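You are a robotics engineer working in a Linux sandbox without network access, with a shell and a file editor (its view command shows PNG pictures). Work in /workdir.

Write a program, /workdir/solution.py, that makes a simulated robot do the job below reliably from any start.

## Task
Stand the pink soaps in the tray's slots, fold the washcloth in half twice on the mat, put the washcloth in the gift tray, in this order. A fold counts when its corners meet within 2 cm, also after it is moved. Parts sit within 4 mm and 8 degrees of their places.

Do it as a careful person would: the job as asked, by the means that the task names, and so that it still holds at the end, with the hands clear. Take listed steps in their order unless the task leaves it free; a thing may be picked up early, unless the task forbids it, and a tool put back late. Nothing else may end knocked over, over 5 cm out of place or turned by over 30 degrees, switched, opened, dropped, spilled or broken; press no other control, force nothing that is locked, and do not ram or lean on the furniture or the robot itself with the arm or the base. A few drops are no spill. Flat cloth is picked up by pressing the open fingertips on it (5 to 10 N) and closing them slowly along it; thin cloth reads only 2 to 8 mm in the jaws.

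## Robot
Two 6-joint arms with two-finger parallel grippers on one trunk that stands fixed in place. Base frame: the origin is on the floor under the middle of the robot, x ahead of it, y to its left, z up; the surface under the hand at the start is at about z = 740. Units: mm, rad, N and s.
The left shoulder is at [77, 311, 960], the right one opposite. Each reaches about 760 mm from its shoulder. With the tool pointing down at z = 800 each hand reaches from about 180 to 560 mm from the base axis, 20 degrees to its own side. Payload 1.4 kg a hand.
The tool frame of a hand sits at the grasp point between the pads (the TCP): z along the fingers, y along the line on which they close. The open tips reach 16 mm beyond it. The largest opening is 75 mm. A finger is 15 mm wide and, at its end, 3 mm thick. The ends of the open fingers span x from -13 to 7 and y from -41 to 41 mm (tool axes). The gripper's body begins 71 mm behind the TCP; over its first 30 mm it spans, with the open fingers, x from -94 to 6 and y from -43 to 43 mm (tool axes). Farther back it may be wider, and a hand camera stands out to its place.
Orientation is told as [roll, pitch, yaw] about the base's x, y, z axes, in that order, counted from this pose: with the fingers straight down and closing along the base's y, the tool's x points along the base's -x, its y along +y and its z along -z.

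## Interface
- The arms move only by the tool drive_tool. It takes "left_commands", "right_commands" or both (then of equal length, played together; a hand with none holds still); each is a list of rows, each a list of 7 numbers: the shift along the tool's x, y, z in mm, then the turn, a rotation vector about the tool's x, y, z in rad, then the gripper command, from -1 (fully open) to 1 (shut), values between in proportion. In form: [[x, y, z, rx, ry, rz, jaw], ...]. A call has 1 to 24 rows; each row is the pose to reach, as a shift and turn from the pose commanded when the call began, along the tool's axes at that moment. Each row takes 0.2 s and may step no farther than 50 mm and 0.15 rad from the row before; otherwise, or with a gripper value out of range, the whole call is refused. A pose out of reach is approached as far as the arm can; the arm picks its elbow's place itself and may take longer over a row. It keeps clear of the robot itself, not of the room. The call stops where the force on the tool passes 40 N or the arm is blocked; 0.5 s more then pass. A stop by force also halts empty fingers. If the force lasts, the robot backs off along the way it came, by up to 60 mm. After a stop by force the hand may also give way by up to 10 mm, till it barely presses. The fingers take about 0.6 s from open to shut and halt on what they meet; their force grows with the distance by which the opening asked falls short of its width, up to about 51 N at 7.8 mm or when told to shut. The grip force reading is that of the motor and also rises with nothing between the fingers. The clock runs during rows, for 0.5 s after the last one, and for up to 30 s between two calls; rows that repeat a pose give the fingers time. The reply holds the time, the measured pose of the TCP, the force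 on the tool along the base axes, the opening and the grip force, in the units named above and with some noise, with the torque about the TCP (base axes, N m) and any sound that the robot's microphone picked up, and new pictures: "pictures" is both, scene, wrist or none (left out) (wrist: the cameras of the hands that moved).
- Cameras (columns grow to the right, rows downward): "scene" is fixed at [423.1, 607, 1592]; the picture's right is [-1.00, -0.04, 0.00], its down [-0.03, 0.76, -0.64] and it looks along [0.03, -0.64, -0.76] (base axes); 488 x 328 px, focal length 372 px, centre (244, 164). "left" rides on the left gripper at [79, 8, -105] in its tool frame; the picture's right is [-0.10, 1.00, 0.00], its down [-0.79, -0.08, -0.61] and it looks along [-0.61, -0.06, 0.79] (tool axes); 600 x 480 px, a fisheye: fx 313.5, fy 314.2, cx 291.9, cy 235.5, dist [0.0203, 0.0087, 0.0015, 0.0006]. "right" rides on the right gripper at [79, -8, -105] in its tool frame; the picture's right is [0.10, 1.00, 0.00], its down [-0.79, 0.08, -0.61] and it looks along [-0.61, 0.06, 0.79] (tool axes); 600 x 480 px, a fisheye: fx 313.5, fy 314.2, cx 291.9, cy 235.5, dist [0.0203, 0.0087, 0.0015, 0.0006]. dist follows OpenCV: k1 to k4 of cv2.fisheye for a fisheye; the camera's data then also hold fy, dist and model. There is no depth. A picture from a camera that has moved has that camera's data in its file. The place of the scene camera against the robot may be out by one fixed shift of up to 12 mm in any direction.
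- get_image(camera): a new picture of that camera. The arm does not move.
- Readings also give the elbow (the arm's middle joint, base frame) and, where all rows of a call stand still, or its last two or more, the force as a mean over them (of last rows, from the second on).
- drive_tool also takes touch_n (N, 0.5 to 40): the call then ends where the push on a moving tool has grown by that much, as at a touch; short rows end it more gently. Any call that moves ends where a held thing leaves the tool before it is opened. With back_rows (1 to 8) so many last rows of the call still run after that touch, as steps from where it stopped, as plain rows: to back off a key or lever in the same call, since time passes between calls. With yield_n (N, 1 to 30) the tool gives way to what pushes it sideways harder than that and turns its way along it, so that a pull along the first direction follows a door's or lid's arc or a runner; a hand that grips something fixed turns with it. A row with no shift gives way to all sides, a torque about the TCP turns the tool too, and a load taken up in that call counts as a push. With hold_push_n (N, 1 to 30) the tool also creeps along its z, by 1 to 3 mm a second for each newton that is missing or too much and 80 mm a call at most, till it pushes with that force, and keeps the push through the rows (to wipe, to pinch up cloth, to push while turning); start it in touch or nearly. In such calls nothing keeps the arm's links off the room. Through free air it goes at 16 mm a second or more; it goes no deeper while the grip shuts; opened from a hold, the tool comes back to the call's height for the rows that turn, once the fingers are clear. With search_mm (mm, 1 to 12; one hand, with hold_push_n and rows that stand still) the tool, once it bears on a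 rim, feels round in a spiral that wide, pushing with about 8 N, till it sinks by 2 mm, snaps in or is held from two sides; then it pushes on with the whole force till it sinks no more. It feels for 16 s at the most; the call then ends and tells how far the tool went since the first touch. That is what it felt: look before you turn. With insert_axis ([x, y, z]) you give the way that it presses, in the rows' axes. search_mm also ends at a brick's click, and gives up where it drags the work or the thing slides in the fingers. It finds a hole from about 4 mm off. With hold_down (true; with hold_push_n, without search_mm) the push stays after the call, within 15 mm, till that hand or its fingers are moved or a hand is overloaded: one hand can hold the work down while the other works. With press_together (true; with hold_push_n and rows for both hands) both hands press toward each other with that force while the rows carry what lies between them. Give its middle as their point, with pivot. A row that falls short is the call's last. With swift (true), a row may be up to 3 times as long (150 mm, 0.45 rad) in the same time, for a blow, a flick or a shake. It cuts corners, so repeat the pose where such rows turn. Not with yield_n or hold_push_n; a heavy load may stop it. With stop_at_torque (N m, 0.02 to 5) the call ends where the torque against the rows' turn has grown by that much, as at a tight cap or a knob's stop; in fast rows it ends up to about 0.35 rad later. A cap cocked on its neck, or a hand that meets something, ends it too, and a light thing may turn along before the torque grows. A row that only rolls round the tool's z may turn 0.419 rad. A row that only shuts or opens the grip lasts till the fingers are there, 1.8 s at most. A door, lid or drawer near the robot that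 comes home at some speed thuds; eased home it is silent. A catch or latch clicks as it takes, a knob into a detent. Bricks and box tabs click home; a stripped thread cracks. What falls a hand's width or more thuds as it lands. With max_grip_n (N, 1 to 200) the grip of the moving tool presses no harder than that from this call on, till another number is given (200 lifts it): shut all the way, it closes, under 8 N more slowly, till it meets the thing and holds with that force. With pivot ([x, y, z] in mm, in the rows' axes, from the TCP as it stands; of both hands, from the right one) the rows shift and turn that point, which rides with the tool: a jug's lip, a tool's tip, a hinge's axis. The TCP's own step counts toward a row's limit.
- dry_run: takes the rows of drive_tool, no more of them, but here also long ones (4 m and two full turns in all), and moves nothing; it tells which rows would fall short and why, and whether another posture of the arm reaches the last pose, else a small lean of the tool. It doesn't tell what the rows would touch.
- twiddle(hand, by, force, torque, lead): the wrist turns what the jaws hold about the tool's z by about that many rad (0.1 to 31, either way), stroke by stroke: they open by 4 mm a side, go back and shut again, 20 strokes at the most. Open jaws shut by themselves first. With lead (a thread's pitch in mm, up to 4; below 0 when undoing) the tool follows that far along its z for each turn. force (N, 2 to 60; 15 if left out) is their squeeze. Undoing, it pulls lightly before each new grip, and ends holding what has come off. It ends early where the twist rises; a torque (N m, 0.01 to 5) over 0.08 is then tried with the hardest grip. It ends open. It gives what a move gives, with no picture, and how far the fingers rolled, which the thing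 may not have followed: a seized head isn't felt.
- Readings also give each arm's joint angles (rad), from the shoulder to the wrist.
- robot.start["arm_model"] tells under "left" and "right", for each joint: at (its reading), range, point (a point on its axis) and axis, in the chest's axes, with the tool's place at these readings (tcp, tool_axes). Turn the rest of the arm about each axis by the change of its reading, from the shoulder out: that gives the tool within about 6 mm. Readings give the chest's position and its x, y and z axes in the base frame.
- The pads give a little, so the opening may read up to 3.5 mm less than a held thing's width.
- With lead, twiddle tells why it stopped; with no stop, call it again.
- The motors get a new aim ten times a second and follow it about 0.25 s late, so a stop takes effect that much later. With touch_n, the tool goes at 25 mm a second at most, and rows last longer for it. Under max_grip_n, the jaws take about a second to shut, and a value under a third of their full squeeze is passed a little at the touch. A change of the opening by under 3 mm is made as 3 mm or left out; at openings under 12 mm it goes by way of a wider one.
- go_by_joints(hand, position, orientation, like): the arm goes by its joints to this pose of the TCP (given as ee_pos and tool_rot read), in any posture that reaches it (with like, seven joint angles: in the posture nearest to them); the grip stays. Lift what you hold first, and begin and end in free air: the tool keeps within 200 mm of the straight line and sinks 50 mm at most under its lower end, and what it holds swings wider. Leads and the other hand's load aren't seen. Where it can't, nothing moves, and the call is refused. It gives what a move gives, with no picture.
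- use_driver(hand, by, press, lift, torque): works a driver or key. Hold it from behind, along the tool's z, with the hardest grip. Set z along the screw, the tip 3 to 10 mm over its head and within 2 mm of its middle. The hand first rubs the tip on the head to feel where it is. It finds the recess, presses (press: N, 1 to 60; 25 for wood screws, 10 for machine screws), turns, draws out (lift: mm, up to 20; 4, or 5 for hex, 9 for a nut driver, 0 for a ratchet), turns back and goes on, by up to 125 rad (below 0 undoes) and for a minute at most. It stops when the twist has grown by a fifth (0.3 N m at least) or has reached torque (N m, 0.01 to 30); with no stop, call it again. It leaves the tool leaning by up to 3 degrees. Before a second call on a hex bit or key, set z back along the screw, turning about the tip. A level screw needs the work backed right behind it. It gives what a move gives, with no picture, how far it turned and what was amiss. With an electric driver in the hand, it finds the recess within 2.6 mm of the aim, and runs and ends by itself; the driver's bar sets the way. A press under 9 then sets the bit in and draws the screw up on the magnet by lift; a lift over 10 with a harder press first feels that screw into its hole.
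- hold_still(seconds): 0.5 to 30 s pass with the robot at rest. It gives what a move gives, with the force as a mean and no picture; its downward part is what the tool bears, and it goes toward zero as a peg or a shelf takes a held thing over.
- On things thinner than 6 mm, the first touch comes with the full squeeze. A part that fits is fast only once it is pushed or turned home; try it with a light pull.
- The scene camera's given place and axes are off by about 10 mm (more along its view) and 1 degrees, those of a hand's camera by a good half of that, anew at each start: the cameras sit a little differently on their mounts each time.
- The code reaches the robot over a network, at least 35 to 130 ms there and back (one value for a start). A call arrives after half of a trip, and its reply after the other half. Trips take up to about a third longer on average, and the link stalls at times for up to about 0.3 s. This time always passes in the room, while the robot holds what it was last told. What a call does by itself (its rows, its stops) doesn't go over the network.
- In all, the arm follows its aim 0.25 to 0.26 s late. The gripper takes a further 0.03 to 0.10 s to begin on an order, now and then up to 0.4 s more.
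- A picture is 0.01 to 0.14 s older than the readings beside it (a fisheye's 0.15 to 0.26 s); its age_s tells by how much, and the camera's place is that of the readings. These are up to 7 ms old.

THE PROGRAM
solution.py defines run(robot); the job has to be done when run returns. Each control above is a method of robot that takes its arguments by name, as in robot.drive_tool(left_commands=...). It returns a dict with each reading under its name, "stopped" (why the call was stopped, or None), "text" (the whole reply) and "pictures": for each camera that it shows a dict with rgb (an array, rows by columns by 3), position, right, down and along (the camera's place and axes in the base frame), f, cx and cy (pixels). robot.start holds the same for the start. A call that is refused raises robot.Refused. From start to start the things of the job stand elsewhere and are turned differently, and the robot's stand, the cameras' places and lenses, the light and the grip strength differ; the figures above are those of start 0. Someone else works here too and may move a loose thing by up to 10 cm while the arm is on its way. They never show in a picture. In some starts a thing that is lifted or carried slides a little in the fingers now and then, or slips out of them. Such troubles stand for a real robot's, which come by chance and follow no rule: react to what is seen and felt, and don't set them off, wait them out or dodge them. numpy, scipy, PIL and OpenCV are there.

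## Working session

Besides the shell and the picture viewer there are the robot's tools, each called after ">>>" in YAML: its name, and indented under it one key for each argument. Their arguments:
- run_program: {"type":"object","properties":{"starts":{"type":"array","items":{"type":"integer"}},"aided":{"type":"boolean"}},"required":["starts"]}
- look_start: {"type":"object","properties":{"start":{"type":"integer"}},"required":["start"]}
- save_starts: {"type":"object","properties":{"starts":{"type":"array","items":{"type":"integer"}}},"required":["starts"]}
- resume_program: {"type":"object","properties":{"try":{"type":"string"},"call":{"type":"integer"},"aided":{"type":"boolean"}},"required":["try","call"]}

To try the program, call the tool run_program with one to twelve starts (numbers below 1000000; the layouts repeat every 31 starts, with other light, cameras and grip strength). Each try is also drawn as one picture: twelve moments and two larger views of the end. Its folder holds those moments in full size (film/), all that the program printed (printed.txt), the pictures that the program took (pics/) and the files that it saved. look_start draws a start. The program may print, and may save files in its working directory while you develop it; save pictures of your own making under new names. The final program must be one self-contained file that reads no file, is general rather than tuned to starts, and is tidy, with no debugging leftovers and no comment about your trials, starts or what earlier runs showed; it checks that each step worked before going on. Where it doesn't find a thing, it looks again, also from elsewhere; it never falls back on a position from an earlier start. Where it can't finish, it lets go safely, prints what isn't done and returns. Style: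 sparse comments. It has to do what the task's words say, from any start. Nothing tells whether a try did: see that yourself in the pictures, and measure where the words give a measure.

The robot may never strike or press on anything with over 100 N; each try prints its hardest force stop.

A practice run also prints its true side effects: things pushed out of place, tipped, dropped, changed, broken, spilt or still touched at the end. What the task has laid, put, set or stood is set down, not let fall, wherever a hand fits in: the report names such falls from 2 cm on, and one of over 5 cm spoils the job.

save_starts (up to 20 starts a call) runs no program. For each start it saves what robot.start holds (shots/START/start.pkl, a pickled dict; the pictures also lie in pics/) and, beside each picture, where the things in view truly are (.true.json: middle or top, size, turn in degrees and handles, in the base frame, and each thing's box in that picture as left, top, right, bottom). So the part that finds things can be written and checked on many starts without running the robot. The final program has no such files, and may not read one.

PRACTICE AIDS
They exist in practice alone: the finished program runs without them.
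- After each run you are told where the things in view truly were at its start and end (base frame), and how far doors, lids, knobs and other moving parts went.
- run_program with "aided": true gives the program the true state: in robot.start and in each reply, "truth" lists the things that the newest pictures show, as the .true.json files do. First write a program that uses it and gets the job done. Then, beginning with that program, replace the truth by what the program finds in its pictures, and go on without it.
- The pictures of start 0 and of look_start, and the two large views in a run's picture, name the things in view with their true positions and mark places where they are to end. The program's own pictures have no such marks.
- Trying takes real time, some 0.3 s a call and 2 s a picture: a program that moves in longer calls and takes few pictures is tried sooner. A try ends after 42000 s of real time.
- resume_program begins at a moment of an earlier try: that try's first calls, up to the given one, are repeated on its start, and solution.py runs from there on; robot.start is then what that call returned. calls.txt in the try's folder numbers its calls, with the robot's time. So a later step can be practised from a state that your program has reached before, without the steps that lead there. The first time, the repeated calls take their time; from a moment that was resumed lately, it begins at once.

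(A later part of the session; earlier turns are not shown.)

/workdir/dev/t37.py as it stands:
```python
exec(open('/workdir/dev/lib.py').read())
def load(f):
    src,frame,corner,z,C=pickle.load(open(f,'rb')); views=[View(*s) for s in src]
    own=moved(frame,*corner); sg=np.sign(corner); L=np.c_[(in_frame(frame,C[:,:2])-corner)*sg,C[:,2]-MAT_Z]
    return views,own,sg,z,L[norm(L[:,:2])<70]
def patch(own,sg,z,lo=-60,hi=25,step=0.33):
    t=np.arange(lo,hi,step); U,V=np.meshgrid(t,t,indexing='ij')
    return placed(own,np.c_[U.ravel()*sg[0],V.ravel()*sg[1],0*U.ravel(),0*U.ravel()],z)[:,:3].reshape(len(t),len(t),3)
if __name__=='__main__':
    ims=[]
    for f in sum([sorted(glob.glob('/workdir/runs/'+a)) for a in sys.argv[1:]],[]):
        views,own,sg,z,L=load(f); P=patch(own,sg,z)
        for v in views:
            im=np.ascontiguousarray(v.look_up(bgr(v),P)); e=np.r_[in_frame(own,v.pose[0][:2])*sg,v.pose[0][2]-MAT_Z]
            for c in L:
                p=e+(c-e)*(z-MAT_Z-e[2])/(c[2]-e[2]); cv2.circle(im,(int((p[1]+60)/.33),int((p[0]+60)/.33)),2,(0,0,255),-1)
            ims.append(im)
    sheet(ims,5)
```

```bash
cd /workdir && cat src/f_cloth_plan.py && cat src/e_cloth_sight.py
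```

```text
# ---------------------------------------------------------------- planning the hands' ways with the cloth

LEANS = np.radians([-20, -10, 0, 10, 20, 30, 40, 46, 52])
# Cloth is set down this far short of its place, so that being dragged there draws it smooth.
RUN_UP = 60.0
DRAG_HALF = np.array([170.0, 90.0])
FIRST_FOLD_OFFSET = 5.5
SECOND_FOLD_LANDING = 102.0
# The inner layer creeps out in the second fold; set back by this much at the end that is carried, it does so at both ends alike.
END_LEDGE = 11.0
# A narrow ledge along the open side shows where the bottom layer ends.
SIDE_LEDGE = 2.0


class Grip:
    """A way of taking cloth. The fingers are set down `opening` apart within a `tolerance`, press with `force` and shut on `layers`.

    With a tilt, the outer finger stands lower, on the mat, and sweeps the cloth's end up to the inner one.
    The hand may take so many `turns` about the vertical, and `stiffness` is the cost of twisting what it holds.
    The stops head from the inner finger to the outer one.
    """

    def __init__(self, opening, force, tilt, layers, tolerance, release=45, bracing=0.0, turns=2, stiffness=8.0):
        self.opening, self.force, self.tilt, self.layers, self.tolerance = opening, force, tilt, layers, tolerance
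        self.release, self.bracing = release, bracing
        self.turn, self.lean = np.array(list(itertools.product(np.arange(turns) * 2 * np.pi / turns, LEANS))).T
        twist, askew = np.abs(wrap(self.turn - self.turn[:, None])), np.abs(wrap(self.turn, np.pi))[:, None]
        self.change = stiffness * (3 * twist ** 2 + (self.lean - self.lean[:, None]) ** 2) + 2 * askew ** 2
        self.change[(twist > 1.7) | (askew > 0.6)] = np.inf

    def postures(self, stops):
        """For each way of holding the hand, the stops as rows of x, y, z, yaw, lean and roll."""
        x, y, z, closing = np.moveaxis(stops, -1, 0)[..., None, :]
        turn, lean = self.turn[:, None], self.lean[:, None]
        return np.stack(np.broadcast_arrays(x, y, z, closing + turn - np.pi / 2, lean, -self.tilt * np.cos(turn)), -1)

    def opened(self, row, width):
        """The row from which the fingers, at that width, shut onto the given one."""
        if not self.tilt:
            return row
        return row + np.r_[direction(self.outward(row)) * (max(width, 8) / 2 - 4), np.sin(self.tilt) * max(width, 8) / 2, 0, 0, 0]

    @staticmethod
    def outward(row):
        return row[3] - np.sign(row[5]) * np.pi / 2

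    def slide(self, arm, row):
        """How far the fingers are, sideways, from where they would shut onto a row."""
        return at_height(arm.tip - to_world(fingers_at(self.opened(row, arm.width)), FINGERTIP), 0)

    def snag(self, mat, stops):
        """From 0 to 1, how likely the outer finger is to run into the mat's edge."""
        def inset(reach):
            points = stops[..., :3] + reach * np.concatenate([direction(stops[..., 3]), 0 * stops[..., :1]], -1)
            return MAT_HALF - np.abs(to_local(mat, points)[..., :2]).max(-1)

        return np.clip(np.minimum(18 - inset(self.opening - 4), 22 + inset(4)) / 15, 0, 1) ** 2


CORNER_GRIP = Grip(50, 7, 0.1, 1, 6, bracing=0.3, turns=12, stiffness=0.12)
EDGE_GRIP = Grip(45, 7, 0.0, 1, 1.0)
END_GRIP = Grip(62, 6, 0.14, 2, 8, release=40, bracing=0.45)
STACK_GRIP = Grip(75, 9, 0.2, 4, 8, release=75)
STROKE = Grip(30, 3, 0.0, 2, 20)
TOP_GRIP = Grip(54, 10, 0.0, 3, 8, turns=12, stiffness=0.12)
WALL_GRIP = Grip(30, 0, 0.0, 0, 2, stiffness=1000.0)


def fingers_at(rows):
    """The tool's poses with the lowest edge of the shut fingertips at these rows."""
    R = rot_z(rows[..., 3]) @ rot_x(rows[..., 5]) @ rot_y(-rows[..., 4]) @ TOOL_DOWN
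    return rows[..., :3] - turned(R, FINGERTIP) + 7.5 * np.abs(R[..., 2:, 0]) * UP, R


def raised(row, by):
    return row + np.r_[by * UP, 0, 0, 0]


def in_between(rows, count=4):
    marks = np.linspace(0, len(rows) - 1, count * (len(rows) - 1) + 1)
    return np.array([np.interp(marks, np.arange(len(rows)), column) for column in rows.T]).T


class Task:
    """What one hand is to do: take the cloth and lift it through some stops, then lead it through others."""

    def __init__(self, arm, grip, take, lead):
        self.arm, self.grip, self.start = arm, grip, take[..., 0, :]
        self.take, self.lead = grip.postures(take), grip.postures(lead)
        self.take_costs, self.lead_costs = self.strain(self.take), self.strain(self.lead)

    def strain(self, rows):
        margin = self.arm.margin(fingers_at(rows)).min(-1)
        return np.where(margin > 0.06, 0.5 * self.grip.lean ** 2 + 4 * np.maximum(0.35 - margin, 0), np.inf)

    def cost(self):
        return ((self.take_costs[..., :, None] + self.grip.change).min(-2) + self.lead_costs).min(-1)

    def routes(self, rig, things, count):
        """The easiest routes that are in reach and clear of things: cost, rows and joint angles."""
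        arm, grip, found = self.arm, self.grip, []
        costs = self.take_costs[:, None] + grip.change + self.lead_costs
        for _ in range(12 * count):
            take, lead = np.unravel_index(costs.argmin(), costs.shape)
            if len(found) == count or costs[take, lead] > 6:
                break
            rows = np.vstack([self.take[take], self.lead[lead]])
            bearing = np.unwrap(heading(rows[:, :2] - arm_base(arm.side)[:2]))
            rows[:, 3] = bearing + wrap(rows[:, 3] - bearing)
            start = grip.opened(rows[0], grip.opening)
            q = arm.joints(fingers_at(np.vstack([raised(start, 70), start, in_between(rows), raised(rows[-1], 70)])))
            fine = joint_margin(q) > 0.03
            if fine.all():
                centres, radii = arm.body(q, grip.opening)
                fine = rig.room((centres + np.where(radii > 0, 0, 18)[:, None] * UP, radii), things) > 4
                fine &= rig.room((centres, radii), things, floor=0) > 4
            if fine.all():
                found.append((costs[take, lead], rows, q))
                costs[np.ix_(grip.turn == grip.turn[take], grip.turn == grip.turn[lead])] += 0.3
            if not fine[:2].all():
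                costs[take] = np.inf
            if not fine[-4:].all():
                costs[:, lead] = np.inf
            costs[take, lead] = np.inf
        return found


def joint_cost(tasks):
    """The cost of two hands' tasks, with what it costs where one hand is in the other arm's way."""
    cost = sum(task.cost() for task in tasks)
    for mine, other in (tasks, tasks[::-1]):
        base = arm_base(other.arm.side)[:2]
        for rows in ("take", "lead"):
            hand, reach = (getattr(task, rows)[..., 0, :, :2] - base for task in (mine, other))
            along = np.clip((hand * reach).sum(-1) / (reach * reach).sum(-1), 0, 1)
            cost = cost + np.maximum(190 - norm(hand - along[..., None] * reach).min(-1), 0) / 40
    return cost


def plan_tasks(rig, tasks, things):
    """The easiest routes for one hand or for two at once: their cost and each arm's rows; None if there are none."""
    choices = [task.routes(rig, things, 1 if len(tasks) == 1 else 8) for task in tasks]
    for choice in sorted(itertools.product(*choices), key=lambda routes: sum(route[0] for route in routes)):
        joints = {task.arm: route[2] for task, route in zip(tasks, choice)}
        if rig.gap({**rig.rests, **joints}).min() > 30:
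            return sum(route[0] for route in choice), {task.arm: route[1] for task, route in zip(tasks, choice)}
    return None


def cheapest(count, options, costs):
    order = np.argsort(costs)[:count]
    return options[order], costs[order]


def best_plan(rig, options, costs, tasks_for, things, tries=25):
    """Of the cheapest options, the first that the hands can carry out: its cost, itself and their rows; None if none."""
    for index in np.argsort(costs)[:tries]:
        plan = plan_tasks(rig, tasks_for(options[index]), things) if np.isfinite(costs[index]) else None
        if plan:
            note('  plan', getattr(options[index], 'name', options[index]), 'cost', costs[index], plan[0], [(a.name, np.degrees(r[[0, -1], 3:5]).round().tolist()) for a, r in plan[1].items()])  #dev
            return costs[index], options[index], plan[1]
    return None


def corner_stops(corner, lift):
    place, inward, _ = corner
    return placed([*place[:2], inward, 1], [[30, 0, 0, np.pi], [30, 0, lift, np.pi]], place[2])


def spreading(arm, corner, flat, hand):
    """A corner's way while the cloth is hung up by two and laid out along the frame's x axis.

    The cloth turns over unless the frame is of the given hand.
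    """
    way = [(-RUN_UP - 140, 116, 275), (-RUN_UP - 115, 116, 225), (-RUN_UP - 35, 116, 150), (20, 118, 75), (115, 122, 28), (115, 122, 12)]
    lead = placed(flat, [(x, arm.side * y, z, arm.side * np.pi / 4) for x, y, z in way])
    lead[..., 3] += np.pi * (np.asarray(flat)[..., 3:] != hand)
    return Task(arm, CORNER_GRIP, corner_stops(corner, 110), lead)


def dragging(arm, grip, corner, frame, lift):
    """The way of a part of the cloth by which one hand draws the rest along the frame's x axis."""
    way = [(DRAG_HALF[0] - 20 - lift, lift), (DRAG_HALF[0] - 10 - 0.5 * lift, 0.5 * lift), (DRAG_HALF[0], 14)]
    return Task(arm, grip, corner_stops(corner, min(lift, 110)), placed(frame, [(x, 0, z, 0) for x, z in way]))


def first_fold(arm, flat, half):
    """Lifted by the ends of its middle line, the cloth hangs doubled; it is laid along the frame's x axis."""
    x, y = -FIRST_FOLD_OFFSET, arm.side * (CLOTH_HALF - 18)
    take = placed(flat, [(x, y, 0, 0), (x, y, 150, 0)])
    way = [(-125, 150), (-110, 122), (-55, 85), (5, 46), (54, 12)]
    return Task(arm, EDGE_GRIP, take, placed(half, [(along, y, z, 0) for along, z in way]))


def second_fold(arm, half, farther=0.0):
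    """The end on the frame's y axis is carried over in an arc onto the other."""
    arc = [(4 + 86 * np.cos(t), 86 * np.sin(t)) for t in np.radians([25, 55, 90, 125, 150])]
    stops = placed(half, [(-8, y, z, np.pi / 2) for y, z in [(CLOTH_HALF - 44, 0)] + arc + [(-SECOND_FOLD_LANDING - farther, 26)]])
    return Task(arm, END_GRIP, stops[..., :2, :], stops[..., 2:, :])


def into_tray(arm, quarter, bed, z):
    """The stack hangs from the end with its corners, which is on the frame's -y side, and is laid into the tray."""
    take = placed(quarter, [(-28, y, height, -np.pi / 2) for y, height in ((-12, 0), (-6, 50), (14, 175))])
    lead = placed(bed, [(-25, y, height, -np.pi / 2) for y, height in ((65, 172), (55, 105), (25, 60), (-8, 25), (-8, 8))], z)
    return Task(arm, STACK_GRIP, take, lead)



# ---------------------------------------------------------------- seeing the cloth
# A frame of the cloth is [x, y, heading, hand]; hand is 1, or -1 where its y axis is mirrored.
# A stop of the fingers is [x, y, z, the heading along which they close].

CLOTH_HALF = 137.75
FLAT, HALF, QUARTER = CLOTH_HALF * np.array([[1, 1], [0.5, 1], [0.5, 0.5]])
LAYER = 6.0
HEM = 1.0


def direction(angle):
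    return np.stack([np.cos(angle), np.sin(angle)], -1)


def placed(frames, stops, z=MAT_Z):
    """Stops that are given in the cloth's frame, in the base frame; for one frame or many."""
    x, y, turn, hand = np.moveaxis(np.asarray(frames, float), -1, 0)[..., None]
    a, b, height, closing = np.asarray(stops, float).T
    c, s = np.cos(turn), np.sin(turn)
    return np.stack(np.broadcast_arrays(x + c * a - s * hand * b, y + s * a + c * hand * b, z + height, turn + hand * closing), -1)


def spots(frame, xy, z):
    """Points that are given in the cloth's frame, in the base frame."""
    xy = np.asarray(xy, float)
    return placed(frame, np.pad(xy.reshape(-1, 2), ((0, 0), (0, 2))), z)[:, :3].reshape(*xy.shape[:-1], 3)


def moved(frames, along=0.0, across=0.0, turn=0.0, hand=1):
    """Frames shifted along their own axes, turned and mirrored."""
    stop = placed(frames, [[along, across, 0, turn]])[..., 0, :]
    return np.stack([stop[..., 0], stop[..., 1], stop[..., 3], np.asarray(frames)[..., 3] * hand], -1)


def in_frame(frame, points):
    out = direction(frame[2])
    return (points - frame[:2]) @ np.array([out, frame[3] * out[::-1] * [-1, 1]]).T


def rim(half, step=8.0, inset=10.0):
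    """Stops round a rectangle, heading out of it; and for each the side that it is on."""
    stops = []
    for side in range(4):
        out, reach, span = direction(side * np.pi / 2), half[side % 2], half[1 - side % 2] - inset
        stops += [[*(reach * out + t * out[::-1] * [-1, 1]), 0, side * np.pi / 2] for t in np.linspace(-span, span, int(2 * span / step) + 1)]
    return np.array(stops), np.round(np.array(stops)[:, 3] / (np.pi / 2)).astype(int)


def edges_across(view, points):
    """For strips of points that run out of the cloth: the index at which its top layer ends, and at which all of it does."""
    seen = ndimage.minimum_filter1d(view.look_up(view.open, points).min(-1) > 0.9, 13)
    cloth = view.look_up(view.yellow(), points).mean(-1) > 0.5
    slope = ndimage.gaussian_filter1d(view.look_up(np.log(view.grey + 2), points).mean(-1), 2.0, order=1)
    sharp = np.abs(slope - ndimage.median_filter(slope, (1, 41))) * seen
    peaks = (sharp > max(0.007, 7 * np.median(sharp))) & (sharp == ndimage.maximum_filter1d(sharp, 9))
    found = np.full((len(points), 2), np.nan)
    for ends, rims, inside, visible in zip(found, peaks, cloth, seen):
        outer = np.argmax(~inside & visible) - 4
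        if outer > 20 and visible[outer - 20:outer].all():
            ends[:] = min([*np.nonzero(rims)[0], outer]), outer
    return found


def line_start(along, across):
    """Where the straight line begins that most of these points lie on."""
    known = np.isfinite(across)
    if known.mean() < 0.5:
        raise Surprise("a corner of the washcloth can't be made out")
    slopes = np.linspace(-0.25, 0.25, 51)[:, None]
    starts = across[known] - slopes * along[known]
    middles = np.median(starts, axis=1, keepdims=True)
    return middles[np.argmin(np.minimum(np.abs(starts - middles), 1.5).mean(1) + 2 * np.abs(slopes[:, 0])), 0]


def corner_layers(view, frame, corner, z):
    """From a view straight down on a corner of the cloth: where in the frame its top layer ends, and where all layers do."""
    out, across = np.sign(corner), np.arange(-48, 30, 0.25)
    top, outer = np.array(corner, float), np.array(corner, float)
    for first in (30, 9):
        along = first + np.arange(0, 40, 4.0)
        for k in (0, 1):
            inward = along[:, None, None] + np.arange(-4, 4.1, 0.5)
            strips = np.broadcast_arrays(corner[k] + out[k] * across[:, None], top[1 - k] - out[1 - k] * inward)[::1 - 2 * k]
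            ends = across[0] + 0.25 * edges_across(view, spots(frame, np.stack(strips, -1), z))
            top[k], outer[k] = (corner[k] + out[k] * (line_start(along, end) - HEM) for end in ends.T)
    return top, outer


def edge_end(view, frame, corner, z, k):
    """Follow the outline along the edge that faces the frame's axis k toward a corner: where does it first turn off?"""
    out, steps = np.sign(corner), np.arange(-45, 35, 0.25)
    strips = np.broadcast_arrays(steps, steps[:, None])[::1 - 2 * k]
    points = spots(frame, corner + out * np.stack(strips, -1), z)
    labels = ndimage.label(cv2.morphologyEx(np.uint8(view.look_up(view.yellow(), points) > 0.5), cv2.MORPH_OPEN, disc(3)))[0]
    cloth = (labels == labels[0, 0]) & (labels > 0)
    if not cloth.any() or cloth[-1].any() or cloth[:, -1].any():
        raise Surprise("a corner of the washcloth can't be made out")
    reach = np.where(cloth, steps, -99).max(1)
    score = ndimage.uniform_filter1d(reach, 5) + 0.7 * steps
    last = score[:np.argmax(np.maximum.accumulate(score) - score > 0.8) + 1].argmax()
    return corner + out * (np.array([reach[max(last - 8, 0)], steps[last] + 1])[::1 - 2 * k] - HEM)


class Outline:
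    """The cloth as seen from above in some views, at the height of its edges."""

    def __init__(self, views, near, z):
        self.grid, self.z = Grid(near, np.array([320, 320]), 1.25), z
        points = self.grid.points(z)
        seen = np.array([view.look_up(view.open, points) for view in views]) > 0.99
        share = np.where(seen, [view.look_up(view.yellow(), points) for view in views], 1).min(0) * seen.any(0)
        labels, count = ndimage.label(cv2.morphologyEx((share > 0.5).astype(np.uint8), cv2.MORPH_OPEN, disc(2)))
        if count == 0:
            raise Surprise("the washcloth was not found")
        self.mask = ndimage.binary_fill_holes(labels == np.bincount(labels.ravel())[1:].argmax() + 1)
        self.depth = ndimage.distance_transform_edt(self.mask) * self.grid.step
        self.area = self.mask.sum() * self.grid.step ** 2
        self.centre = self.grid.xy[self.mask].mean(0)
        contour = max(cv2.findContours(self.mask.astype(np.uint8), cv2.RETR_EXTERNAL, cv2.CHAIN_APPROX_NONE)[0], key=len)[:, 0, ::-1]
        self.whole = ndimage.minimum_filter(seen.any(0), 7, mode="constant")[tuple(contour.T)].mean() > 0.99
        contour = ndimage.gaussian_filter1d(self.grid.place(contour), 1.5, axis=0, mode="wrap")
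        length = np.r_[0, np.cumsum(norm(np.diff(contour, axis=0)))]
        self.contour = np.array([np.interp(np.arange(0, length[-1]), length, axis) for axis in contour.T]).T

    def beyond(self, stops, reach=30.0):
        """How far beyond each stop, along its heading, the cloth ends."""
        steps = np.arange(0.25 - reach, reach, 0.5)[:, None]
        return 0.5 * self.grid.read(self.mask, stops[:, None, :2] + steps * direction(stops[:, 3])[:, None]).sum(1) - reach

    def fit(self, frame, stops):
        """The frame in which the stops lie on the outline, and how far that is from each."""
        slopes = np.c_[direction(stops[:, 3]), stops[:, 0] * np.sin(stops[:, 3]) - stops[:, 1] * np.cos(stops[:, 3])]
        for scale in (20, 10, 5, 3, 2, 2):
            miss = self.beyond(placed(frame, stops))
            weights = 1 / np.sqrt(1 + (miss / scale) ** 2)
            frame = moved(frame, *np.linalg.lstsq(slopes * weights[:, None], miss * weights, rcond=1e-4)[0])
        return frame, self.beyond(placed(frame, stops))

    def extremes(self):
        """The four points of the outline that span the most."""
        hull = cv2.convexHull(self.contour[::3].astype(np.float32))[:, 0]
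        spans = hull - hull[:, None]
        areas = spans[:, :, None, 0] * spans[:, None, :, 1] - spans[:, :, None, 1] * spans[:, None, :, 0]
        i, j = np.unravel_index(np.ptp(areas, axis=2).argmax(), areas.shape[:2])
        return hull[[i, j, areas[i, j].argmax(), areas[i, j].argmin()]]

    def flat_frame(self, guess):
        """The frame of a cloth that lies about as guessed; None unless it is smooth all round."""
        frame, miss = self.fit(np.r_[self.centre, guess[2:]], rim(FLAT, 4, 14)[0])
        miss = ndimage.median_filter(miss, 7, mode="wrap")
        note('  flat?', frame, np.percentile(miss, [0, 4, 50, 96, 100]))  #dev
        return frame if miss.min() > -7 and miss.max() < 9 else None

    def folded_frame(self, guess, half, creases):
        """The frame of a folded cloth that lies about as guessed, laid along its creases; and how far each side is off."""
        stops, side = rim(half, 5, 22)
        frame = np.r_[self.centre, guess[2:]]
        for _ in range(2):
            frame = self.fit(frame, stops[np.isin(side, creases)])[0]
            miss = self.beyond(placed(frame, stops))
            off = np.array([np.median(miss[side == k]) for k in range(4)])
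        note('  folded?', frame, off, [np.percentile(miss[side == k], [5, 95]).round().tolist() for k in range(4)])  #dev
        return frame, off

    def corners(self):
        """What may be corners of the cloth: place, heading into the cloth and doubt, the likeliest first."""
        def chord(first, last):
            return np.roll(self.contour, -last, axis=0) - np.roll(self.contour, -first, axis=0)

        def between(a, b):
            return np.abs(wrap(heading(a) - heading(b)))

        ahead, behind = unit(chord(6, 26)), unit(chord(-6, -26))
        inward = unit(ahead + behind)
        obtuse, blunt = between(ahead, behind) - np.pi / 2, np.abs(between(chord(0, 9), chord(0, -9)) - between(ahead, behind))
        askew = np.minimum(np.abs(between(chord(6, 100), chord(-6, -100)) - np.pi / 2), 0.5)
        doubt = 0.3 * obtuse + 2.5 * np.maximum(obtuse, 0) + blunt + 2.5 * askew
        doubt += 1.5 * np.minimum(norm(self.contour[:, None] - self.extremes()).min(1) / 30, 1)
        doubt[self.grid.read(self.depth, self.contour + 25 * inward) < 8] = np.inf
        best = np.nonzero((doubt == ndimage.minimum_filter1d(doubt, 61, mode="wrap")) & (doubt < 4.5))[0]
        return [(at_height(self.contour[i], MAT_Z), heading(inward[i]), doubt[i]) for i in best[np.argsort(doubt[best])]]

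    def agrees_with(self, view):
        """Whether a later view shows the cloth in the same place."""
        points = self.grid.points(self.z)
        there = (self.depth > 8) & view.sees(points)
        return there.sum() < 300 or view.look_up(np.maximum(view.yellow(), 1 - view.lit), points)[there].mean() > 0.93
```

```bash
cd /workdir && python3 dev/t68.py 065; ls runs | tail; ls runs/065_start43 | head -20; cat dev/t68.py; cat dev/hooks.py
```

```text
065_33 S -6,-6,5 -6,-3,11 -3,4,22 | I -5,-5,5 -5,-7,14 -1,-6,31 | p -5,-7,6 -5,-7,12 -2,-6,20
065_43 S -2,-8,9 -1,-9,17 5,0,23 | I -1,-23,0 -1,-26,4 1,-18,26 | p -2,-25,0 0,-30,4 3,-19,19
065_57 S -3,-4,11 -1,-5,24 -1,6,25 | I 2,-11,6 3,-9,12 8,-6,19 | p 2,-11,6 4,-9,12 8,-5,18
065_60 S 3,-4,7 1,-13,18 2,3,21 | I 2,-10,2 -1,-21,4 1,-10,20 | p 2,-11,2 1,-24,7 1,-11,17
065_89 S 3,-9,5 -1,-6,20 -2,3,22 | I 3,-10,4 5,-18,11 3,-6,21 | p 3,-11,5 5,-19,12 3,-8,21
062_start28
062_start30
063_start26
064_start26
065_start33
065_start43
065_start46
065_start57
065_start60
065_start89
calls.txt
d039_outline.jpg
d041_outline.jpg
d043_outline.jpg
d045_outline.jpg
d047_outline.jpg
d049_outline.jpg
d051_outline.jpg
d069_outline.jpg
d073_outline.jpg
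film
film.png
k001_tour_left.pkl
k002_tour_right.pkl
k003_tray.pkl
k004_stock.pkl
k005_hover.pkl
k006_closed.pkl
k007_over.pkl
k008_over.pkl
import glob,re,sys,numpy as np
for pat in sys.argv[1:]:
  for f in sorted(glob.glob('/workdir/runs/%s*/log.txt'%pat)):
    out=[]
    for l in open(f):
        m=re.match(r'\[\d+ \d+s\] (STOW|IN TRAY|CLOTH DONE|QUARTER|patted)',l)
        if m and 'C (' in l:
            C=np.array([list(map(int,c)) for c in re.findall(r'\((-?\d+),(-?\d+),(-?\d+)\)',l)]); C=C[np.argsort(C[:,2])]
            out.append(m.group(1)[0]+' '+' '.join('%d,%d,%d'%(c[0]-C[0,0],c[1]-C[0,1],c[2]-C[0,2]) for c in C[1:]))
    if out: print(f.split('/')[-2].replace('_start','_'),' | '.join([o for o in out if o[0]!='Q'][:3]))
import pickle, os, time
np.set_printoptions(precision=2,suppress=True,linewidth=220)
_T={'t':0.0,'n':0,'k':0}
def note(*a):
    s=' '.join(f'{x:.2f}' if isinstance(x,(float,np.floating)) else str(x) for x in a)
    if '/runs/' in os.getcwd():
        with open('log.txt','a') as f: f.write(f"[{_T['n']} {_T['t']:.0f}s] {s}\n")
    else: print(s)
def keep(name,obj):
    if '/runs/' in os.getcwd():
        _T['k']+=1
        with open(f"k{_T['k']:03d}_{name}.pkl",'wb') as f: pickle.dump(obj,f)
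def bgr(view): return np.clip(view.rgb[:,:,::-1]*190/view.level,0,255).astype(np.uint8)
def show_fit(fit,k=2,crop=False):
    out=[]
    for v in dict.fromkeys(m[0] for m in fit.marks):
        im=cv2.resize(bgr(v),None,fx=k,fy=k,interpolation=cv2.INTER_CUBIC)
        for m in fit.marks:
            if m[0] is not v: continue
            for a,b,f in zip(*m[1:]):
                if np.abs(a).max()>2000: continue
                cv2.circle(im,tuple(np.int32((a*k+(k-1)/2)*8)),7,(0,255,0) if f else (255,80,0),-1,cv2.LINE_AA,3)
                if f: cv2.circle(im,tuple(np.int32((b*k+(k-1)/2)*8)),5,(0,0,255),-1,cv2.LINE_AA,3)
        if crop:
            P=np.vstack([m[1] for m in fit.marks if m[0] is v]); c=np.int32((P.min(0)+P.max(0))/2*k); r=int(crop*k)
            c=np.clip(c,0,im.shape[1::-1]); im=np.pad(im,((r,r),(r,r),(0,0)))[c[1]:c[1]+2*r,c[0]:c[0]+2*r]
        out.append(im)
    return out
def snap(name,im):
    if '/runs/' in os.getcwd():
        _T['k']+=1; cv2.imwrite(f"d{_T['k']:03d}_{name}.jpg",im,[cv2.IMWRITE_JPEG_QUALITY,88])
def calibrated(robot):
    rig=Rig(robot); key='/workdir/ck/cal_%s.pkl'%('_'.join('%.1f'%v for v in rig.scene_pose[0]))
    if os.path.exists(key):
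        d=pickle.load(open(key,'rb'))
        for a in rig.arms: a.__dict__.update(d[a.name])
        rig.scene_pose,rig.scene_white,mat=d['scene']; rig.mat=mat
        for a in rig.arms:
            if robot.start[a.name+'_gripper_force']>15: a.jaw=0
        if robot.start['time_s']<1: rig.stay(rig.arms,2,{a:75 for a in rig.arms}); rig.park(*rig.arms)
    else:
        Survey(rig).run(); mat=rig.mat
        d={a.name:{k:getattr(a,k) for k in ('errors','white','hidden','tips','mounts')} for a in rig.arms}; d['scene']=(rig.scene_pose,rig.scene_white,mat)
        pickle.dump(d,open(key,'wb'))
    return rig,mat
def truth(name,key=None):
    return [t for t in (_T.get('truth') or []) if t['name']==name and (key is None or key in t)]
def shot(rig,tag,cams=('scene','left','right')):
    ims=[]
    for c in cams[::-1]:
        im=rig.picture(c)['rgb'][:,:,::-1]
        if c=='scene': im=cv2.resize(im[40:,90:400],None,fx=480/288,fy=480/288,interpolation=cv2.INTER_CUBIC)[:480]
        else: im=im[:400,60:540]; im=np.pad(im,((0,80),(0,0),(0,0)))
        ims.append(np.clip(im*(200/np.percentile(im,90)),0,255).astype(np.uint8))
    im=np.ascontiguousarray(np.hstack(ims[::-1])); cv2.putText(im,tag,(5,20),0,0.7,(0,0,255),2); snap(tag,im)
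    t=truth('washcloth')
    note(tag,*[(a.name[0],np.round(a.pose[0]).astype(int).tolist(),round(a.width,1),np.round(a.force).astype(int).tolist()) for a in rig.arms],*([np.int32(t[0]['own_corners']).tolist(),t[0].get('lies_open'),t[0].get('top_z')] if t else []))
def snap_fit(tag,fit,crop=False,k=2):
    if _T.get('fits'):
        ims=show_fit(fit,k,crop); h=max(i.shape[0] for i in ims); im=np.hstack([np.pad(i,((0,h-i.shape[0]),(0,0),(0,0))) for i in ims])
        cv2.putText(im,'%s %d/%d'%(tag,fit.support,fit.in_sight),(5,20),0,0.6,(0,0,255),2); snap(tag,im); _T.setdefault('ims',[]).append(im)
def keep_views(tag,views,*more): keep(tag,([v.source for v in views],*more))
def show_pose(p): return np.r_[p[0],np.degrees(heading(p[1][:,0]))]
def diff(a,b): return np.r_[to_local(b,a[0]),np.degrees(rotvec(b[1].T@a[1]))]
_MATS=[[x,y,0] for x in (388,438,488) for y in (-90,-40,10)]+[[423,-338,0],[387,-303,0]]
def true_corners(rig,fresh=True):
    if not _T.get('truth'): return None
    if fresh: rig.picture('scene')
    t=truth('washcloth')
    if not t: return None
    off=at_height(rig.mat[0]-min(_MATS,key=lambda p:norm(p-at_height(rig.mat[0],0))),0)
    return np.array(t[0]['own_corners'])+off
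def cloth_truth(rig):
    C=true_corners(rig)
    if C is None: return ''
    fr=_T.get('frame')
    if fr is not None:
        D=C[:,:2]-fr[:2]; u=direction(fr[2]); C=np.c_[D@u,fr[3]*(D@(u[::-1]*[-1,1])),C[:,2]]
    return 'C '+' '.join('(%.0f,%.0f,%.0f)'%(c[0],c[1],c[2]-MAT_Z) for c in C)+' span %.0f'%max(norm((a-b)[:2]) for a in C for b in C)
def outline_picture(o,views):
    pts=o.grid.points(o.z); ims=[]
    for v in views:
        im=np.ascontiguousarray(v.look_up(bgr(v),pts))
        cv2.polylines(im,[np.int32((o.contour-o.grid.origin)/o.grid.step)[:,::-1]],True,(255,0,0),1)
        for p,h,d in o.corners():
            a=np.int32((p[:2]-o.grid.origin)/o.grid.step)[::-1]; cv2.circle(im,tuple(map(int,a)),4,(0,0,255),1)
        im=np.ascontiguousarray(im[::-1,::-1])
        for p,h,d in o.corners():
            a=np.array(o.grid.shape)[::-1]-np.int32((p[:2]-o.grid.origin)/o.grid.step)[::-1]; cv2.putText(im,'%.1f'%d,(int(a[0])+5,int(a[1])),0,0.5,(0,0,255),1)
        ims.append(im[66:-66,66:-66])
    return np.hstack(ims)
def snap_outline(o,views): snap('outline',outline_picture(o,views))
def resumed(robot):
    rig,mat=calibrated(robot); soaps=Soaps(rig); key='/workdir/ck/tray_%s.pkl'%('_'.join('%.1f'%v for v in rig.scene_pose[0]))
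    if os.path.exists(key): soaps.tray,soaps.filled,soaps.heaps=pickle.load(open(key,'rb'))
    else:
        import json,re
        S=int(re.search(r'start(\d+)',os.getcwd()).group(1))%31
        t=[x for c in ('scene','right','left') for x in json.load(open(f'/workdir/shots/{S}/pics/000_{c}.true.json'))['things'] if x['name']=='gift tray' and 'centre' in x][0]
        turn=[v for k,v in t.items() if 'turn' in k or 'yaw' in k][0]
        soaps.tray=(np.array(t.get('centre',t.get('top')),float),rot_z(np.radians(turn))); soaps.filled=[0,1,2,3]
        soaps.take_stock(); pickle.dump((soaps.tray,soaps.filled,[h.__dict__|{'grid':h.grid.__dict__} for h in soaps.heaps]),open(key,'wb'))
    for i,h in enumerate(soaps.heaps):
        if isinstance(h,dict):
            g=Grid.__new__(Grid); g.__dict__.update(h['grid']); soaps.heaps[i]=Heap(g,h['mask'],h['top'])
    soaps.scene=rig.scene_view()
    return rig,Washcloth(rig,soaps)
def collect(w,frame,corner,z,tag):
    rig=w.rig; place=placed(frame,[[*corner,0,0]],z)[0,:3]; arm=w.nearer_arm(place); views=[]; got=[]
    for u,v in ((0,0),(0.29,0.29),(0,1.0),(0.71,0.71),(1.2,0)):
        d=placed(frame,[[u*np.sign(corner[0]),v*np.sign(corner[1]),1,0]],0)[0,:3]-at_height(frame,0)
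        views.append(rig.look_from(arm,place,unit(d))); e=views[-1].pose[0]
        got.append(np.r_[(in_frame(frame,e[:2])-corner)*np.sign(corner)/(e[2]-z),norm(e-place)/100].round(1).tolist())
    keep_views('rim_'+tag,views,frame,corner,z,true_corners(rig)); note('collected',tag,got)
def local_corners(rig,frame): return in_frame(frame,true_corners(rig)[:,:2])
def true_near(rig,frame,corner):
    C=true_corners(rig,False)
    if C is None: return ''
    L=np.c_[in_frame(frame,C[:,:2]),C[:,2]-MAT_Z]; L=L[norm(L[:,:2]-corner)<70]
    return 'true '+' '.join('(%.0f,%.0f,%.0f)'%tuple(c) for c in L[np.argsort(L[:,2])])
def cloth_only(robot):
    rig,mat=calibrated(robot); soaps=Soaps(rig); soaps.take_stock(); loose=soaps.loose
    soaps.heaps+=[Box(s,SOAP_HALF) for s in loose]
    return rig,Washcloth(rig,soaps)
```

```bash
cd /workdir && for s in 43 60 89 57 33; do echo == $s; awk '/STOW/{f=1} f' runs/065_start$s/log.txt | cut -c1-260; grep -B4 "STOW" runs/065_start$s/log.txt | grep -E "plan|seen" | cut -c1-220; done
```

```text
== 43
[535 966s] STOW C (-58,-65,26) (-64,-74,20) (-65,-73,12) (-63,-65,3) span 11
[538 972s]    settle [-1.6   0.22 -1.2  -0.09  0.24  0.12]
[540 974s] pressed [-2.6 -1.4  8.1 11. ]
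[542 978s] shut (11.1, array([-7.11, -6.97])) C (-58,-21,56) (-47,-42,14) (-51,-37,10) (-51,-45,4) span 25
[546 986s] led (10.0, array([0.71, 1.22, 8.74])) C (161,-80,68) (169,-102,25) (164,-94,22) (162,-101,17) span 23
[550 991s]   tray? 0 1265
[557 1001s] look [ 473.6  -206.04] 19087 True [0.59 0.61 0.71 1.47] C (-56,-61,35) (-56,-69,13) (-57,-67,9) (-59,-43,9) span 26
[557 1001s]   folded? [ 473.95 -203.76   -0.83    1.  ] [ 0.02  0.03 -2.54  4.6 ] [[-1.0, 3.0], [-1.0, 1.0], [-7.0, -1.0], [3.0, 6.0]]
[558 1001s] IN TRAY [ 473.95 -203.76   -0.83    1.  ] C (-59,-68,35) (-61,-76,13) (-61,-73,9) (-60,-50,9) span 26
[558 1001s]   plan <<run_path>.Task object at 0x7fd97976ca50> cost 0.00 0.00 [('right', [[42.0, 0.0], [42.0, 0.0]])]
[562 1008s] patted C (-58,-70,28) (-61,-81,13) (-63,-76,9) (-61,-51,9) span 30
[565 1009s]   seen [-56.8 -71.8] [-60.  -77.1] [-60.1 -82.6] [-59.9 -82.6] true (-61,-51,9) (-63,-76,9) (-61,-81,13) (-58,-70,28)
[565 1009s]   spread 11.3
[566 1009s] CLOTH DONE C (-58,-70,28) (-61,-81,13) (-63,-76,9) (-61,-51,9) span 30
[534 966s]   plan [ 465.61 -218.18   -0.98    1.  ] cost 0.03 0.03 [('right', [[-42.0, 10.0], [-56.0, 10.0]])]
== 60
[425 758s] STOW C (-63,-66,10) (-66,-62,3) (-64,-59,24) (-65,-75,21) span 16
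[428 763s]    settle [ 0.21  0.27 -0.48  0.02  0.07  0.05]
[430 765s] pressed [ 0.2 -2.2  7.5  8.7]
[432 768s] shut (11.0, array([ 6.6 , -4.99])) C (-52,-34,10) (-56,-30,11) (-56,-15,56) (-42,-49,20) span 37
[436 777s] led (10.2, array([4.83, 1.83, 6.36])) C (-73,-152,22) (-70,-149,17) (-53,-151,67) (-85,-157,35) span 32
[440 782s]   tray? 0 1833
[448 794s] look [ 428.77 -266.07] 18125 True [0.7  0.74 0.84 1.03] C (-60,-61,8) (-65,-52,6) (-62,-61,26) (-61,-72,10) span 21
[448 794s]   folded? [ 427.43 -262.77   -1.23    1.  ] [ 0.4  -0.04 -6.56  0.3 ] [[-2.0, 4.0], [-2.0, 1.0], [-8.0, -3.0], [-1.0, 2.0]]
[449 794s] IN TRAY [ 427.43 -262.77   -1.23    1.  ] C (-63,-56,8) (-65,-46,6) (-64,-56,26) (-66,-67,10) span 21
[449 794s]   plan <<run_path>.Task object at 0x7fdd875583d0> cost 0.00 0.00 [('right', [[20.0, 0.0], [20.0, 0.0]])]
[453 802s] patted C (-64,-60,8) (-66,-49,6) (-65,-60,23) (-65,-73,13) span 25
[456 804s]   seen [-64.4 -62.5] [-63.9 -69.9] [-63.9 -75.6] [-63.9 -75.1] true (-66,-49,6) (-64,-60,8) (-65,-73,13) (-65,-60,23)
[456 804s]   spread 13.1
[457 804s] CLOTH DONE C (-64,-60,8) (-66,-49,6) (-65,-60,23) (-65,-73,13) span 25
[424 758s]   plan [ 420.89 -276.14   -1.47    1.  ] cost 0.03 0.03 [('right', [[17.0, 10.0], [-84.0, 10.0]])]
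== 89
[580 1091s] STOW C (-63,-72,9) (-66,-63,4) (-68,-60,26) (-67,-69,24) span 12
[583 1096s]    settle [-0.43  0.41  0.01  0.05  0.29  0.11]
[585 1098s] pressed [-1.3 -2.3  6.8  9.8]
[587 1102s] shut (12.3, array([-1.67, -9.57])) C (-51,-44,14) (-58,-39,8) (-64,-16,59) (-54,-48,33) span 33
[591 1111s] led (10.4, array([-0.34, -1.28,  6.49])) C (79,-178,22) (82,-170,13) (98,-164,65) (73,-170,40) span 26
[595 1116s]   tray? 0 1379
[602 1127s] look [ 453.88 -308.44] 19629 True [0.51 0.56 0.9  1.39] C (-65,-57,10) (-68,-48,6) (-64,-53,27) (-63,-65,17) span 18
[602 1127s]   folded? [ 454.59 -312.44    4.61    1.  ] [-0.08 -0.11  5.52  0.5 ] [[-1.0, 1.0], [-5.0, 1.0], [4.0, 7.0], [-1.0, 3.0]]
[603 1127s] IN TRAY [ 454.59 -312.44    4.61    1.  ] C (-71,-69,10) (-74,-59,6) (-71,-65,27) (-69,-77,17) span 18
[603 1127s]   plan <<run_path>.Task object at 0x7f554a968250> cost 0.00 0.00 [('right', [[-6.0, 0.0], [-6.0, 0.0]])]
[607 1137s] patted C (-71,-70,11) (-74,-59,6) (-71,-67,27) (-69,-78,18) span 19
[610 1141s]   seen [-68.1 -68.1] [-67.1 -72. ] [-67.4 -77.6] [-66.9 -77.4] true (-74,-59,6) (-71,-70,11) (-69,-78,18) (-71,-67,27)
[610 1141s]   spread 9.6
[611 1141s] CLOTH DONE C (-71,-70,11) (-74,-59,6) (-71,-67,27) (-69,-78,18) span 19
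[579 1091s]   plan [ 441.76 -306.18    4.57    1.  ] cost 0.00 0.00 [('right', [[-15.0, 0.0], [-98.0, 0.0]])]
== 57
[387 683s] STOW C (-62,-70,27) (-64,-69,14) (-61,-65,3) (-62,-59,28) span 11
[390 688s]    settle [ 0.39  1.71  1.1  -0.02  0.01 -0.23]
[392 690s] pressed [-4.3 -2.2  4.9  9.7]
[394 694s] shut (10.6, array([ -5.05, -11.59])) C (-51,-39,38) (-46,-42,28) (-42,-46,9) (-45,-31,56) span 15
[398 702s] led (10.3, array([ 1.06, -3.92,  4.43])) C (183,-118,48) (189,-120,36) (193,-122,17) (187,-111,65) span 12
[402 707s]   tray? 0 1944
[409 717s] look [ 516.85 -208.55] 19553 True [0.73 0.74 1.19 2.36] C (-54,-62,19) (-55,-65,13) (-59,-55,7) (-50,-58,26) span 11
[409 717s]   folded? [ 519.68 -209.72   -0.38    1.  ] [-0.07  0.09  6.47  1.28] [[-1.0, 2.0], [-2.0, 1.0], [3.0, 8.0], [-1.0, 3.0]]
[410 717s] IN TRAY [ 519.68 -209.72   -0.38    1.  ] C (-68,-66,19) (-69,-68,13) (-71,-57,7) (-63,-63,26) span 11
[410 717s]   plan <<run_path>.Task object at 0x7fe13d158ad0> cost 0.00 0.00 [('right', [[68.0, 0.0], [68.0, 0.0]])]
[414 723s] patted C (-68,-67,19) (-70,-69,13) (-72,-58,7) (-64,-63,25) span 11
[417 726s]   seen [-67.4 -65. ] [-71.8 -64.8] [-71.9 -70.4] [-71.6 -70.1] true (-72,-58,7) (-70,-69,13) (-68,-67,19) (-64,-63,25)
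[417 726s]   spread 7.0
[418 726s] CLOTH DONE C (-68,-67,19) (-70,-69,13) (-72,-58,7) (-64,-63,25) span 11
[386 683s]   plan [ 511.49 -221.24   -0.56    1.  ] cost 0.03 0.03 [('right', [[-43.0, 10.0], [-32.0, 10.0]])]
== 33
[672 1262s] STOW C (-66,-68,14) (-66,-71,8) (-60,-65,3) (-63,-61,25) span 11
[675 1267s]    settle [-1.32  0.48 -0.56  0.17  0.39 -0.09]
[677 1269s] pressed [-2.1 -2.   8.5 10.2]
[679 1272s] shut (11.0, array([ 4.84, -5.51])) C (-60,-35,22) (-53,-40,7) (-51,-35,3) (-49,-34,60) span 11
[683 1281s] led (9.9, array([2.86, 3.01, 5.65])) C (-227,-123,28) (-226,-129,15) (-220,-130,10) (-219,-131,67) span 11
[687 1286s]   tray? 0 1097
[695 1301s] look [ 461.15 -283.16] 18076 True [0.49 0.54 0.6  0.83] C (-49,-57,21) (-50,-55,12) (-46,-49,7) (-46,-55,38) span 9
[695 1301s]   folded? [ 459.72 -284.11   -0.02    1.  ] [-0.05 -0.42 -3.22  0.31] [[-1.0, 1.0], [-3.0, 2.0], [-9.0, 0.0], [-3.0, 2.0]]
[696 1301s] IN TRAY [ 459.72 -284.11   -0.02    1.  ] C (-61,-67,21) (-61,-65,12) (-56,-60,7) (-57,-66,38) span 9
[696 1301s]   plan <<run_path>.Task object at 0x7f0d49969350> cost 0.00 0.00 [('right', [[-91.0, 0.0], [-91.0, 0.0]])]
[700 1310s] patted C (-61,-69,19) (-61,-69,13) (-56,-62,7) (-58,-68,27) span 9
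[703 1314s]   seen [-57.5 -71.2] [-59.9 -66.6] [-59.9 -72.1] [-59.9 -72.1] true (-56,-62,7) (-61,-69,13) (-61,-69,19) (-58,-68,27)
[703 1314s]   spread 5.5
[704 1314s] CLOTH DONE C (-61,-69,19) (-61,-69,13) (-56,-62,7) (-58,-68,27) span 9
[671 1262s]   plan [ 457.21 -304.59   -0.2     1.  ] cost 0.12 0.12 [('right', [[50.0, 20.0], [-12.0, 20.0]])]
```

```bash
cd /workdir && cat exp/e34.py; echo ------; cat exp/e36.py; echo -----; cat dev/t43.py; echo ----; grep -n "TRAY_\|BED_" src/*.py | head -20; cat dev/build.py
```

```text
# full run with extra transfers on the mat before the stow
VARIANTS=[-42,-13,-28]
def use(v):
    global STACK_X
    STACK_X=v
_stow=Washcloth.stow
def stow(self,quarter,outline):
    if not _T.get('moved'):
        _T['moved']=True; home=quarter; arm=self.rig.right; S=int(__import__('re').search(r'start(\d+)',os.getcwd()).group(1))
        for k in range(6):
            v=VARIANTS[(k+S)%3]; use(v)
            _T['frame']=quarter; note('QUARTER',quarter,cloth_truth(self.rig)); note('VARIANT',v); note('STOW',cloth_truth(self.rig))
            beds=np.array([moved(home,-3,-5),moved(home,-3,-25),moved(home,-3,15)])
            plan=best_plan(self.rig,beds,np.arange(3.0),lambda bed:[into_tray(arm,quarter,bed,MAT_Z)],self.things())
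            if plan is None: note('NO PLAN'); continue
            self.handle(STACK_GRIP,plan[2],outline)
            outline=self.look(plan[1][:2],105,MAT_Z+9); quarter,off=outline.folded_frame(plan[1],QUARTER,range(2))
            _T['frame']=quarter; note('IN TRAY',quarter,cloth_truth(self.rig),'turned %.0f'%np.degrees(quarter[2]-plan[1][2]),in_frame(plan[1],quarter[:2]))
        use(VARIANTS[S%3]); note('QUARTER',quarter,cloth_truth(self.rig)); note('VARIANT','tray',STACK_X)
    _T['no redo']=True
    _stow(self,quarter,outline)
Washcloth.stow=stow
------
def run(robot):
    rig,w=resumed(robot)
    w.floor=w.bed_z(); w.folds=2
    frame=np.array([530.35,-210.97,-2.02,1.]); _T['frame']=frame
    note('before',cloth_truth(rig))
    for k,(force,x,y) in enumerate(((2,-33,-42),(3,-33,-52),(6,-33,-52),(3,-33,-60))):
        z=w.floor+3*LAYER
        stops=placed(frame,[[x,y,0,0],[x,y,0,0]],z)
        G=Grip(30,force,0.0,2,20)
        tasks=[Task(arm,G,stops[:1],stops[1:]) for arm in rig.arms]
        plan=best_plan(rig,tasks,[t.cost() for t in tasks],lambda t:[t],w.things())
        arm=plan[1].arm; a,b=zip(*fingers_at(plan[2][arm]))
        rig.swing({arm:arm.joints(shifted(a,70*UP))},{arm:G.opening})
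        rig.follow({arm:[a]},10); note('down',in_frame(frame,arm.tip[:2]),arm.tip[2]-MAT_Z,cloth_truth(rig))
        rig.stay([arm],2,pushes={arm:-force*UP}); note('pressed',in_frame(frame,arm.tip[:2]),arm.tip[2]-MAT_Z,arm.force,cloth_truth(rig))
        shot(rig,'pat%d'%k,('right',))
        rig.follow({arm:[shifted(arm.pose,70*UP)]},15,pushes={arm:np.zeros(3)}); note('lifted',cloth_truth(rig))
    rig.park(*rig.arms)
-----
# rectified corner views with true corners (red) ; args: globs
exec(open('/workdir/dev/t37.py').read().split("if __name__")[0])
ims=[]
F=sum([sorted(glob.glob('/workdir/runs/'+a)) for a in sys.argv[2:]],[])
for f in eval('F[%s]'%sys.argv[1]):
    views,own,sg,z,L=load(f); P=patch(own,sg,z,-55,28,0.4); v=views[0]
    im=np.ascontiguousarray(v.look_up(bgr(v),P)); e=np.r_[in_frame(own,v.pose[0][:2])*sg,v.pose[0][2]-MAT_Z]
    y=v.look_up(v.yellow(),P)>0.5; im[y^ndimage.binary_erosion(y)]=(255,128,0)
    for c in L:
        p=e+(c-e)*(z-MAT_Z-e[2])/(c[2]-e[2]); cv2.circle(im,(int((p[1]+55)/.4),int((p[0]+55)/.4)),2,(0,0,255),-1)
    cv2.putText(im,f.split('/')[-2][:3]+f.split('/')[-1][:4]+' %.1f %.1f'%tuple(e[:2]/e[2]),(2,12),0,0.4,(0,0,0),1)
    ims.append(im)
sheet(ims,min(8,len(ims)))
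----
src/a_geometry.py:19:TRAY_HALF = np.array([130.0, 104.0])
src/a_geometry.py:20:TRAY_HEIGHT = 30.0
src/a_geometry.py:21:TRAY_FLOOR = 5.0
src/a_geometry.py:22:TRAY_WALL = 6.0
src/a_geometry.py:26:BED_X, BED_HALF = -34.0, np.array([90.0, 98.0])
src/b_vision.py:173:    points, along, out = level_outline([0, 0, TRAY_HEIGHT], TRAY_HALF, 5)
src/b_vision.py:175:    slots = [(*level_outline([SLOT_X, y, TRAY_HEIGHT], SLOT_HALF, 3), is_slot_edge) for i, y in enumerate(SLOT_YS) if i not in filled]
src/b_vision.py:367:        wood, top = view.wood(), grid.points(TABLE_Z + TRAY_HEIGHT)
src/b_vision.py:378:        d = box_distance(x, y, TRAY_HALF)
src/d_soaps.py:22:    return compose(tray, (np.array([SLOT_X, SLOT_YS[index], TRAY_FLOOR + SOAP_HALF[2]]), np.eye(3)))
src/d_soaps.py:26:    return Box(compose(tray, (UP * TRAY_HEIGHT / 2, np.eye(3))), [*TRAY_HALF, TRAY_HEIGHT / 2])
src/d_soaps.py:49:    rims = [Box(tray_box(trays[0]).pose, [900, 900, TRAY_HEIGHT / 2])]
src/d_soaps.py:100:SLOT_DEPTH = TRAY_HEIGHT - TRAY_FLOOR
src/d_soaps.py:159:        views, points = (self.scene, self.rig.scene_view()), Grid(self.tray[0], 220, 4).points(TABLE_Z + TRAY_HEIGHT / 2)
src/d_soaps.py:254:        rims = placed(frame + moves, rim(TRAY_HALF, 30, 0)[0], TABLE_Z + 15)[..., :3]
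src/d_soaps.py:260:        x, y = TRAY_HALF - TRAY_WALL / 2
src/d_soaps.py:261:        walls = [(-x, 0, 0, 0)] + [(BED_X, side * y, 0, np.pi / 2) for side in (-1, 1)]
src/d_soaps.py:271:            self.grip(arm, start, TRAY_WALL)
src/g_cloth.py:57:        return box_distance(local[:, 0] - BED_X, local[:, 1], BED_HALF).max() < 8
src/g_cloth.py:198:        walls = [((x, 0), (3, TRAY_HALF[1])) for x in (-127, 59)] + [((0, y), (TRAY_HALF[0], 3)) for y in (-101, 101)] + [((93, 0), (37, TRAY_HALF[1]))]
import sys,glob,re
mode=sys.argv[1] if len(sys.argv)>1 else 'dev'
parts=[open(f).read() for f in sorted(glob.glob('/workdir/src/*.py'))]
src=''.join(parts)
if mode=='final':
    src='\n'.join(l for l in src.split('\n') if not l.rstrip().endswith('#dev')).rstrip()+'\n'
else:
    src+='\n'+open('/workdir/dev/hooks.py').read()
    if mode!='dev': src+='\n'+open(mode).read()
compile(src,'solution.py','exec'); open('/workdir/solution.py','w').write(src)
import symtable,builtins
top=symtable.symtable(src,'s','exec'); known={s.get_name() for s in top.get_symbols() if s.is_assigned() or s.is_imported() or s.is_namespace()}|set(dir(builtins)); used=set()
def walk(t):
    for s in t.get_symbols():
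        if s.is_global() and s.is_referenced():
            used.add(s.get_name())
            if s.get_name() not in known: print('UNDEFINED',s.get_name(),'in',t.get_name(),t.get_lineno())
    for c in t.get_children(): walk(c)
walk(top)
attrs=set(re.findall(r'def (\w+)',src))|set(re.findall(r'\.(\w+)\b(?=[^\n(]*=)',src))|set(re.findall(r'__dict__|source',src))
for m in set(re.findall(r'\b(?:self|rig|arm|grip|outline|w)\.(\w+)',src))-attrs: print('ATTR?',m)
if mode=='final':
    for n in sorted(set(re.findall(r'def (\w+)',src))|{k for k in known if k.isupper()}):
        if len(re.findall(r'\b'+n+r'\b',src))==1 and n not in ('run','__init__'): print('UNUSED',n)
```

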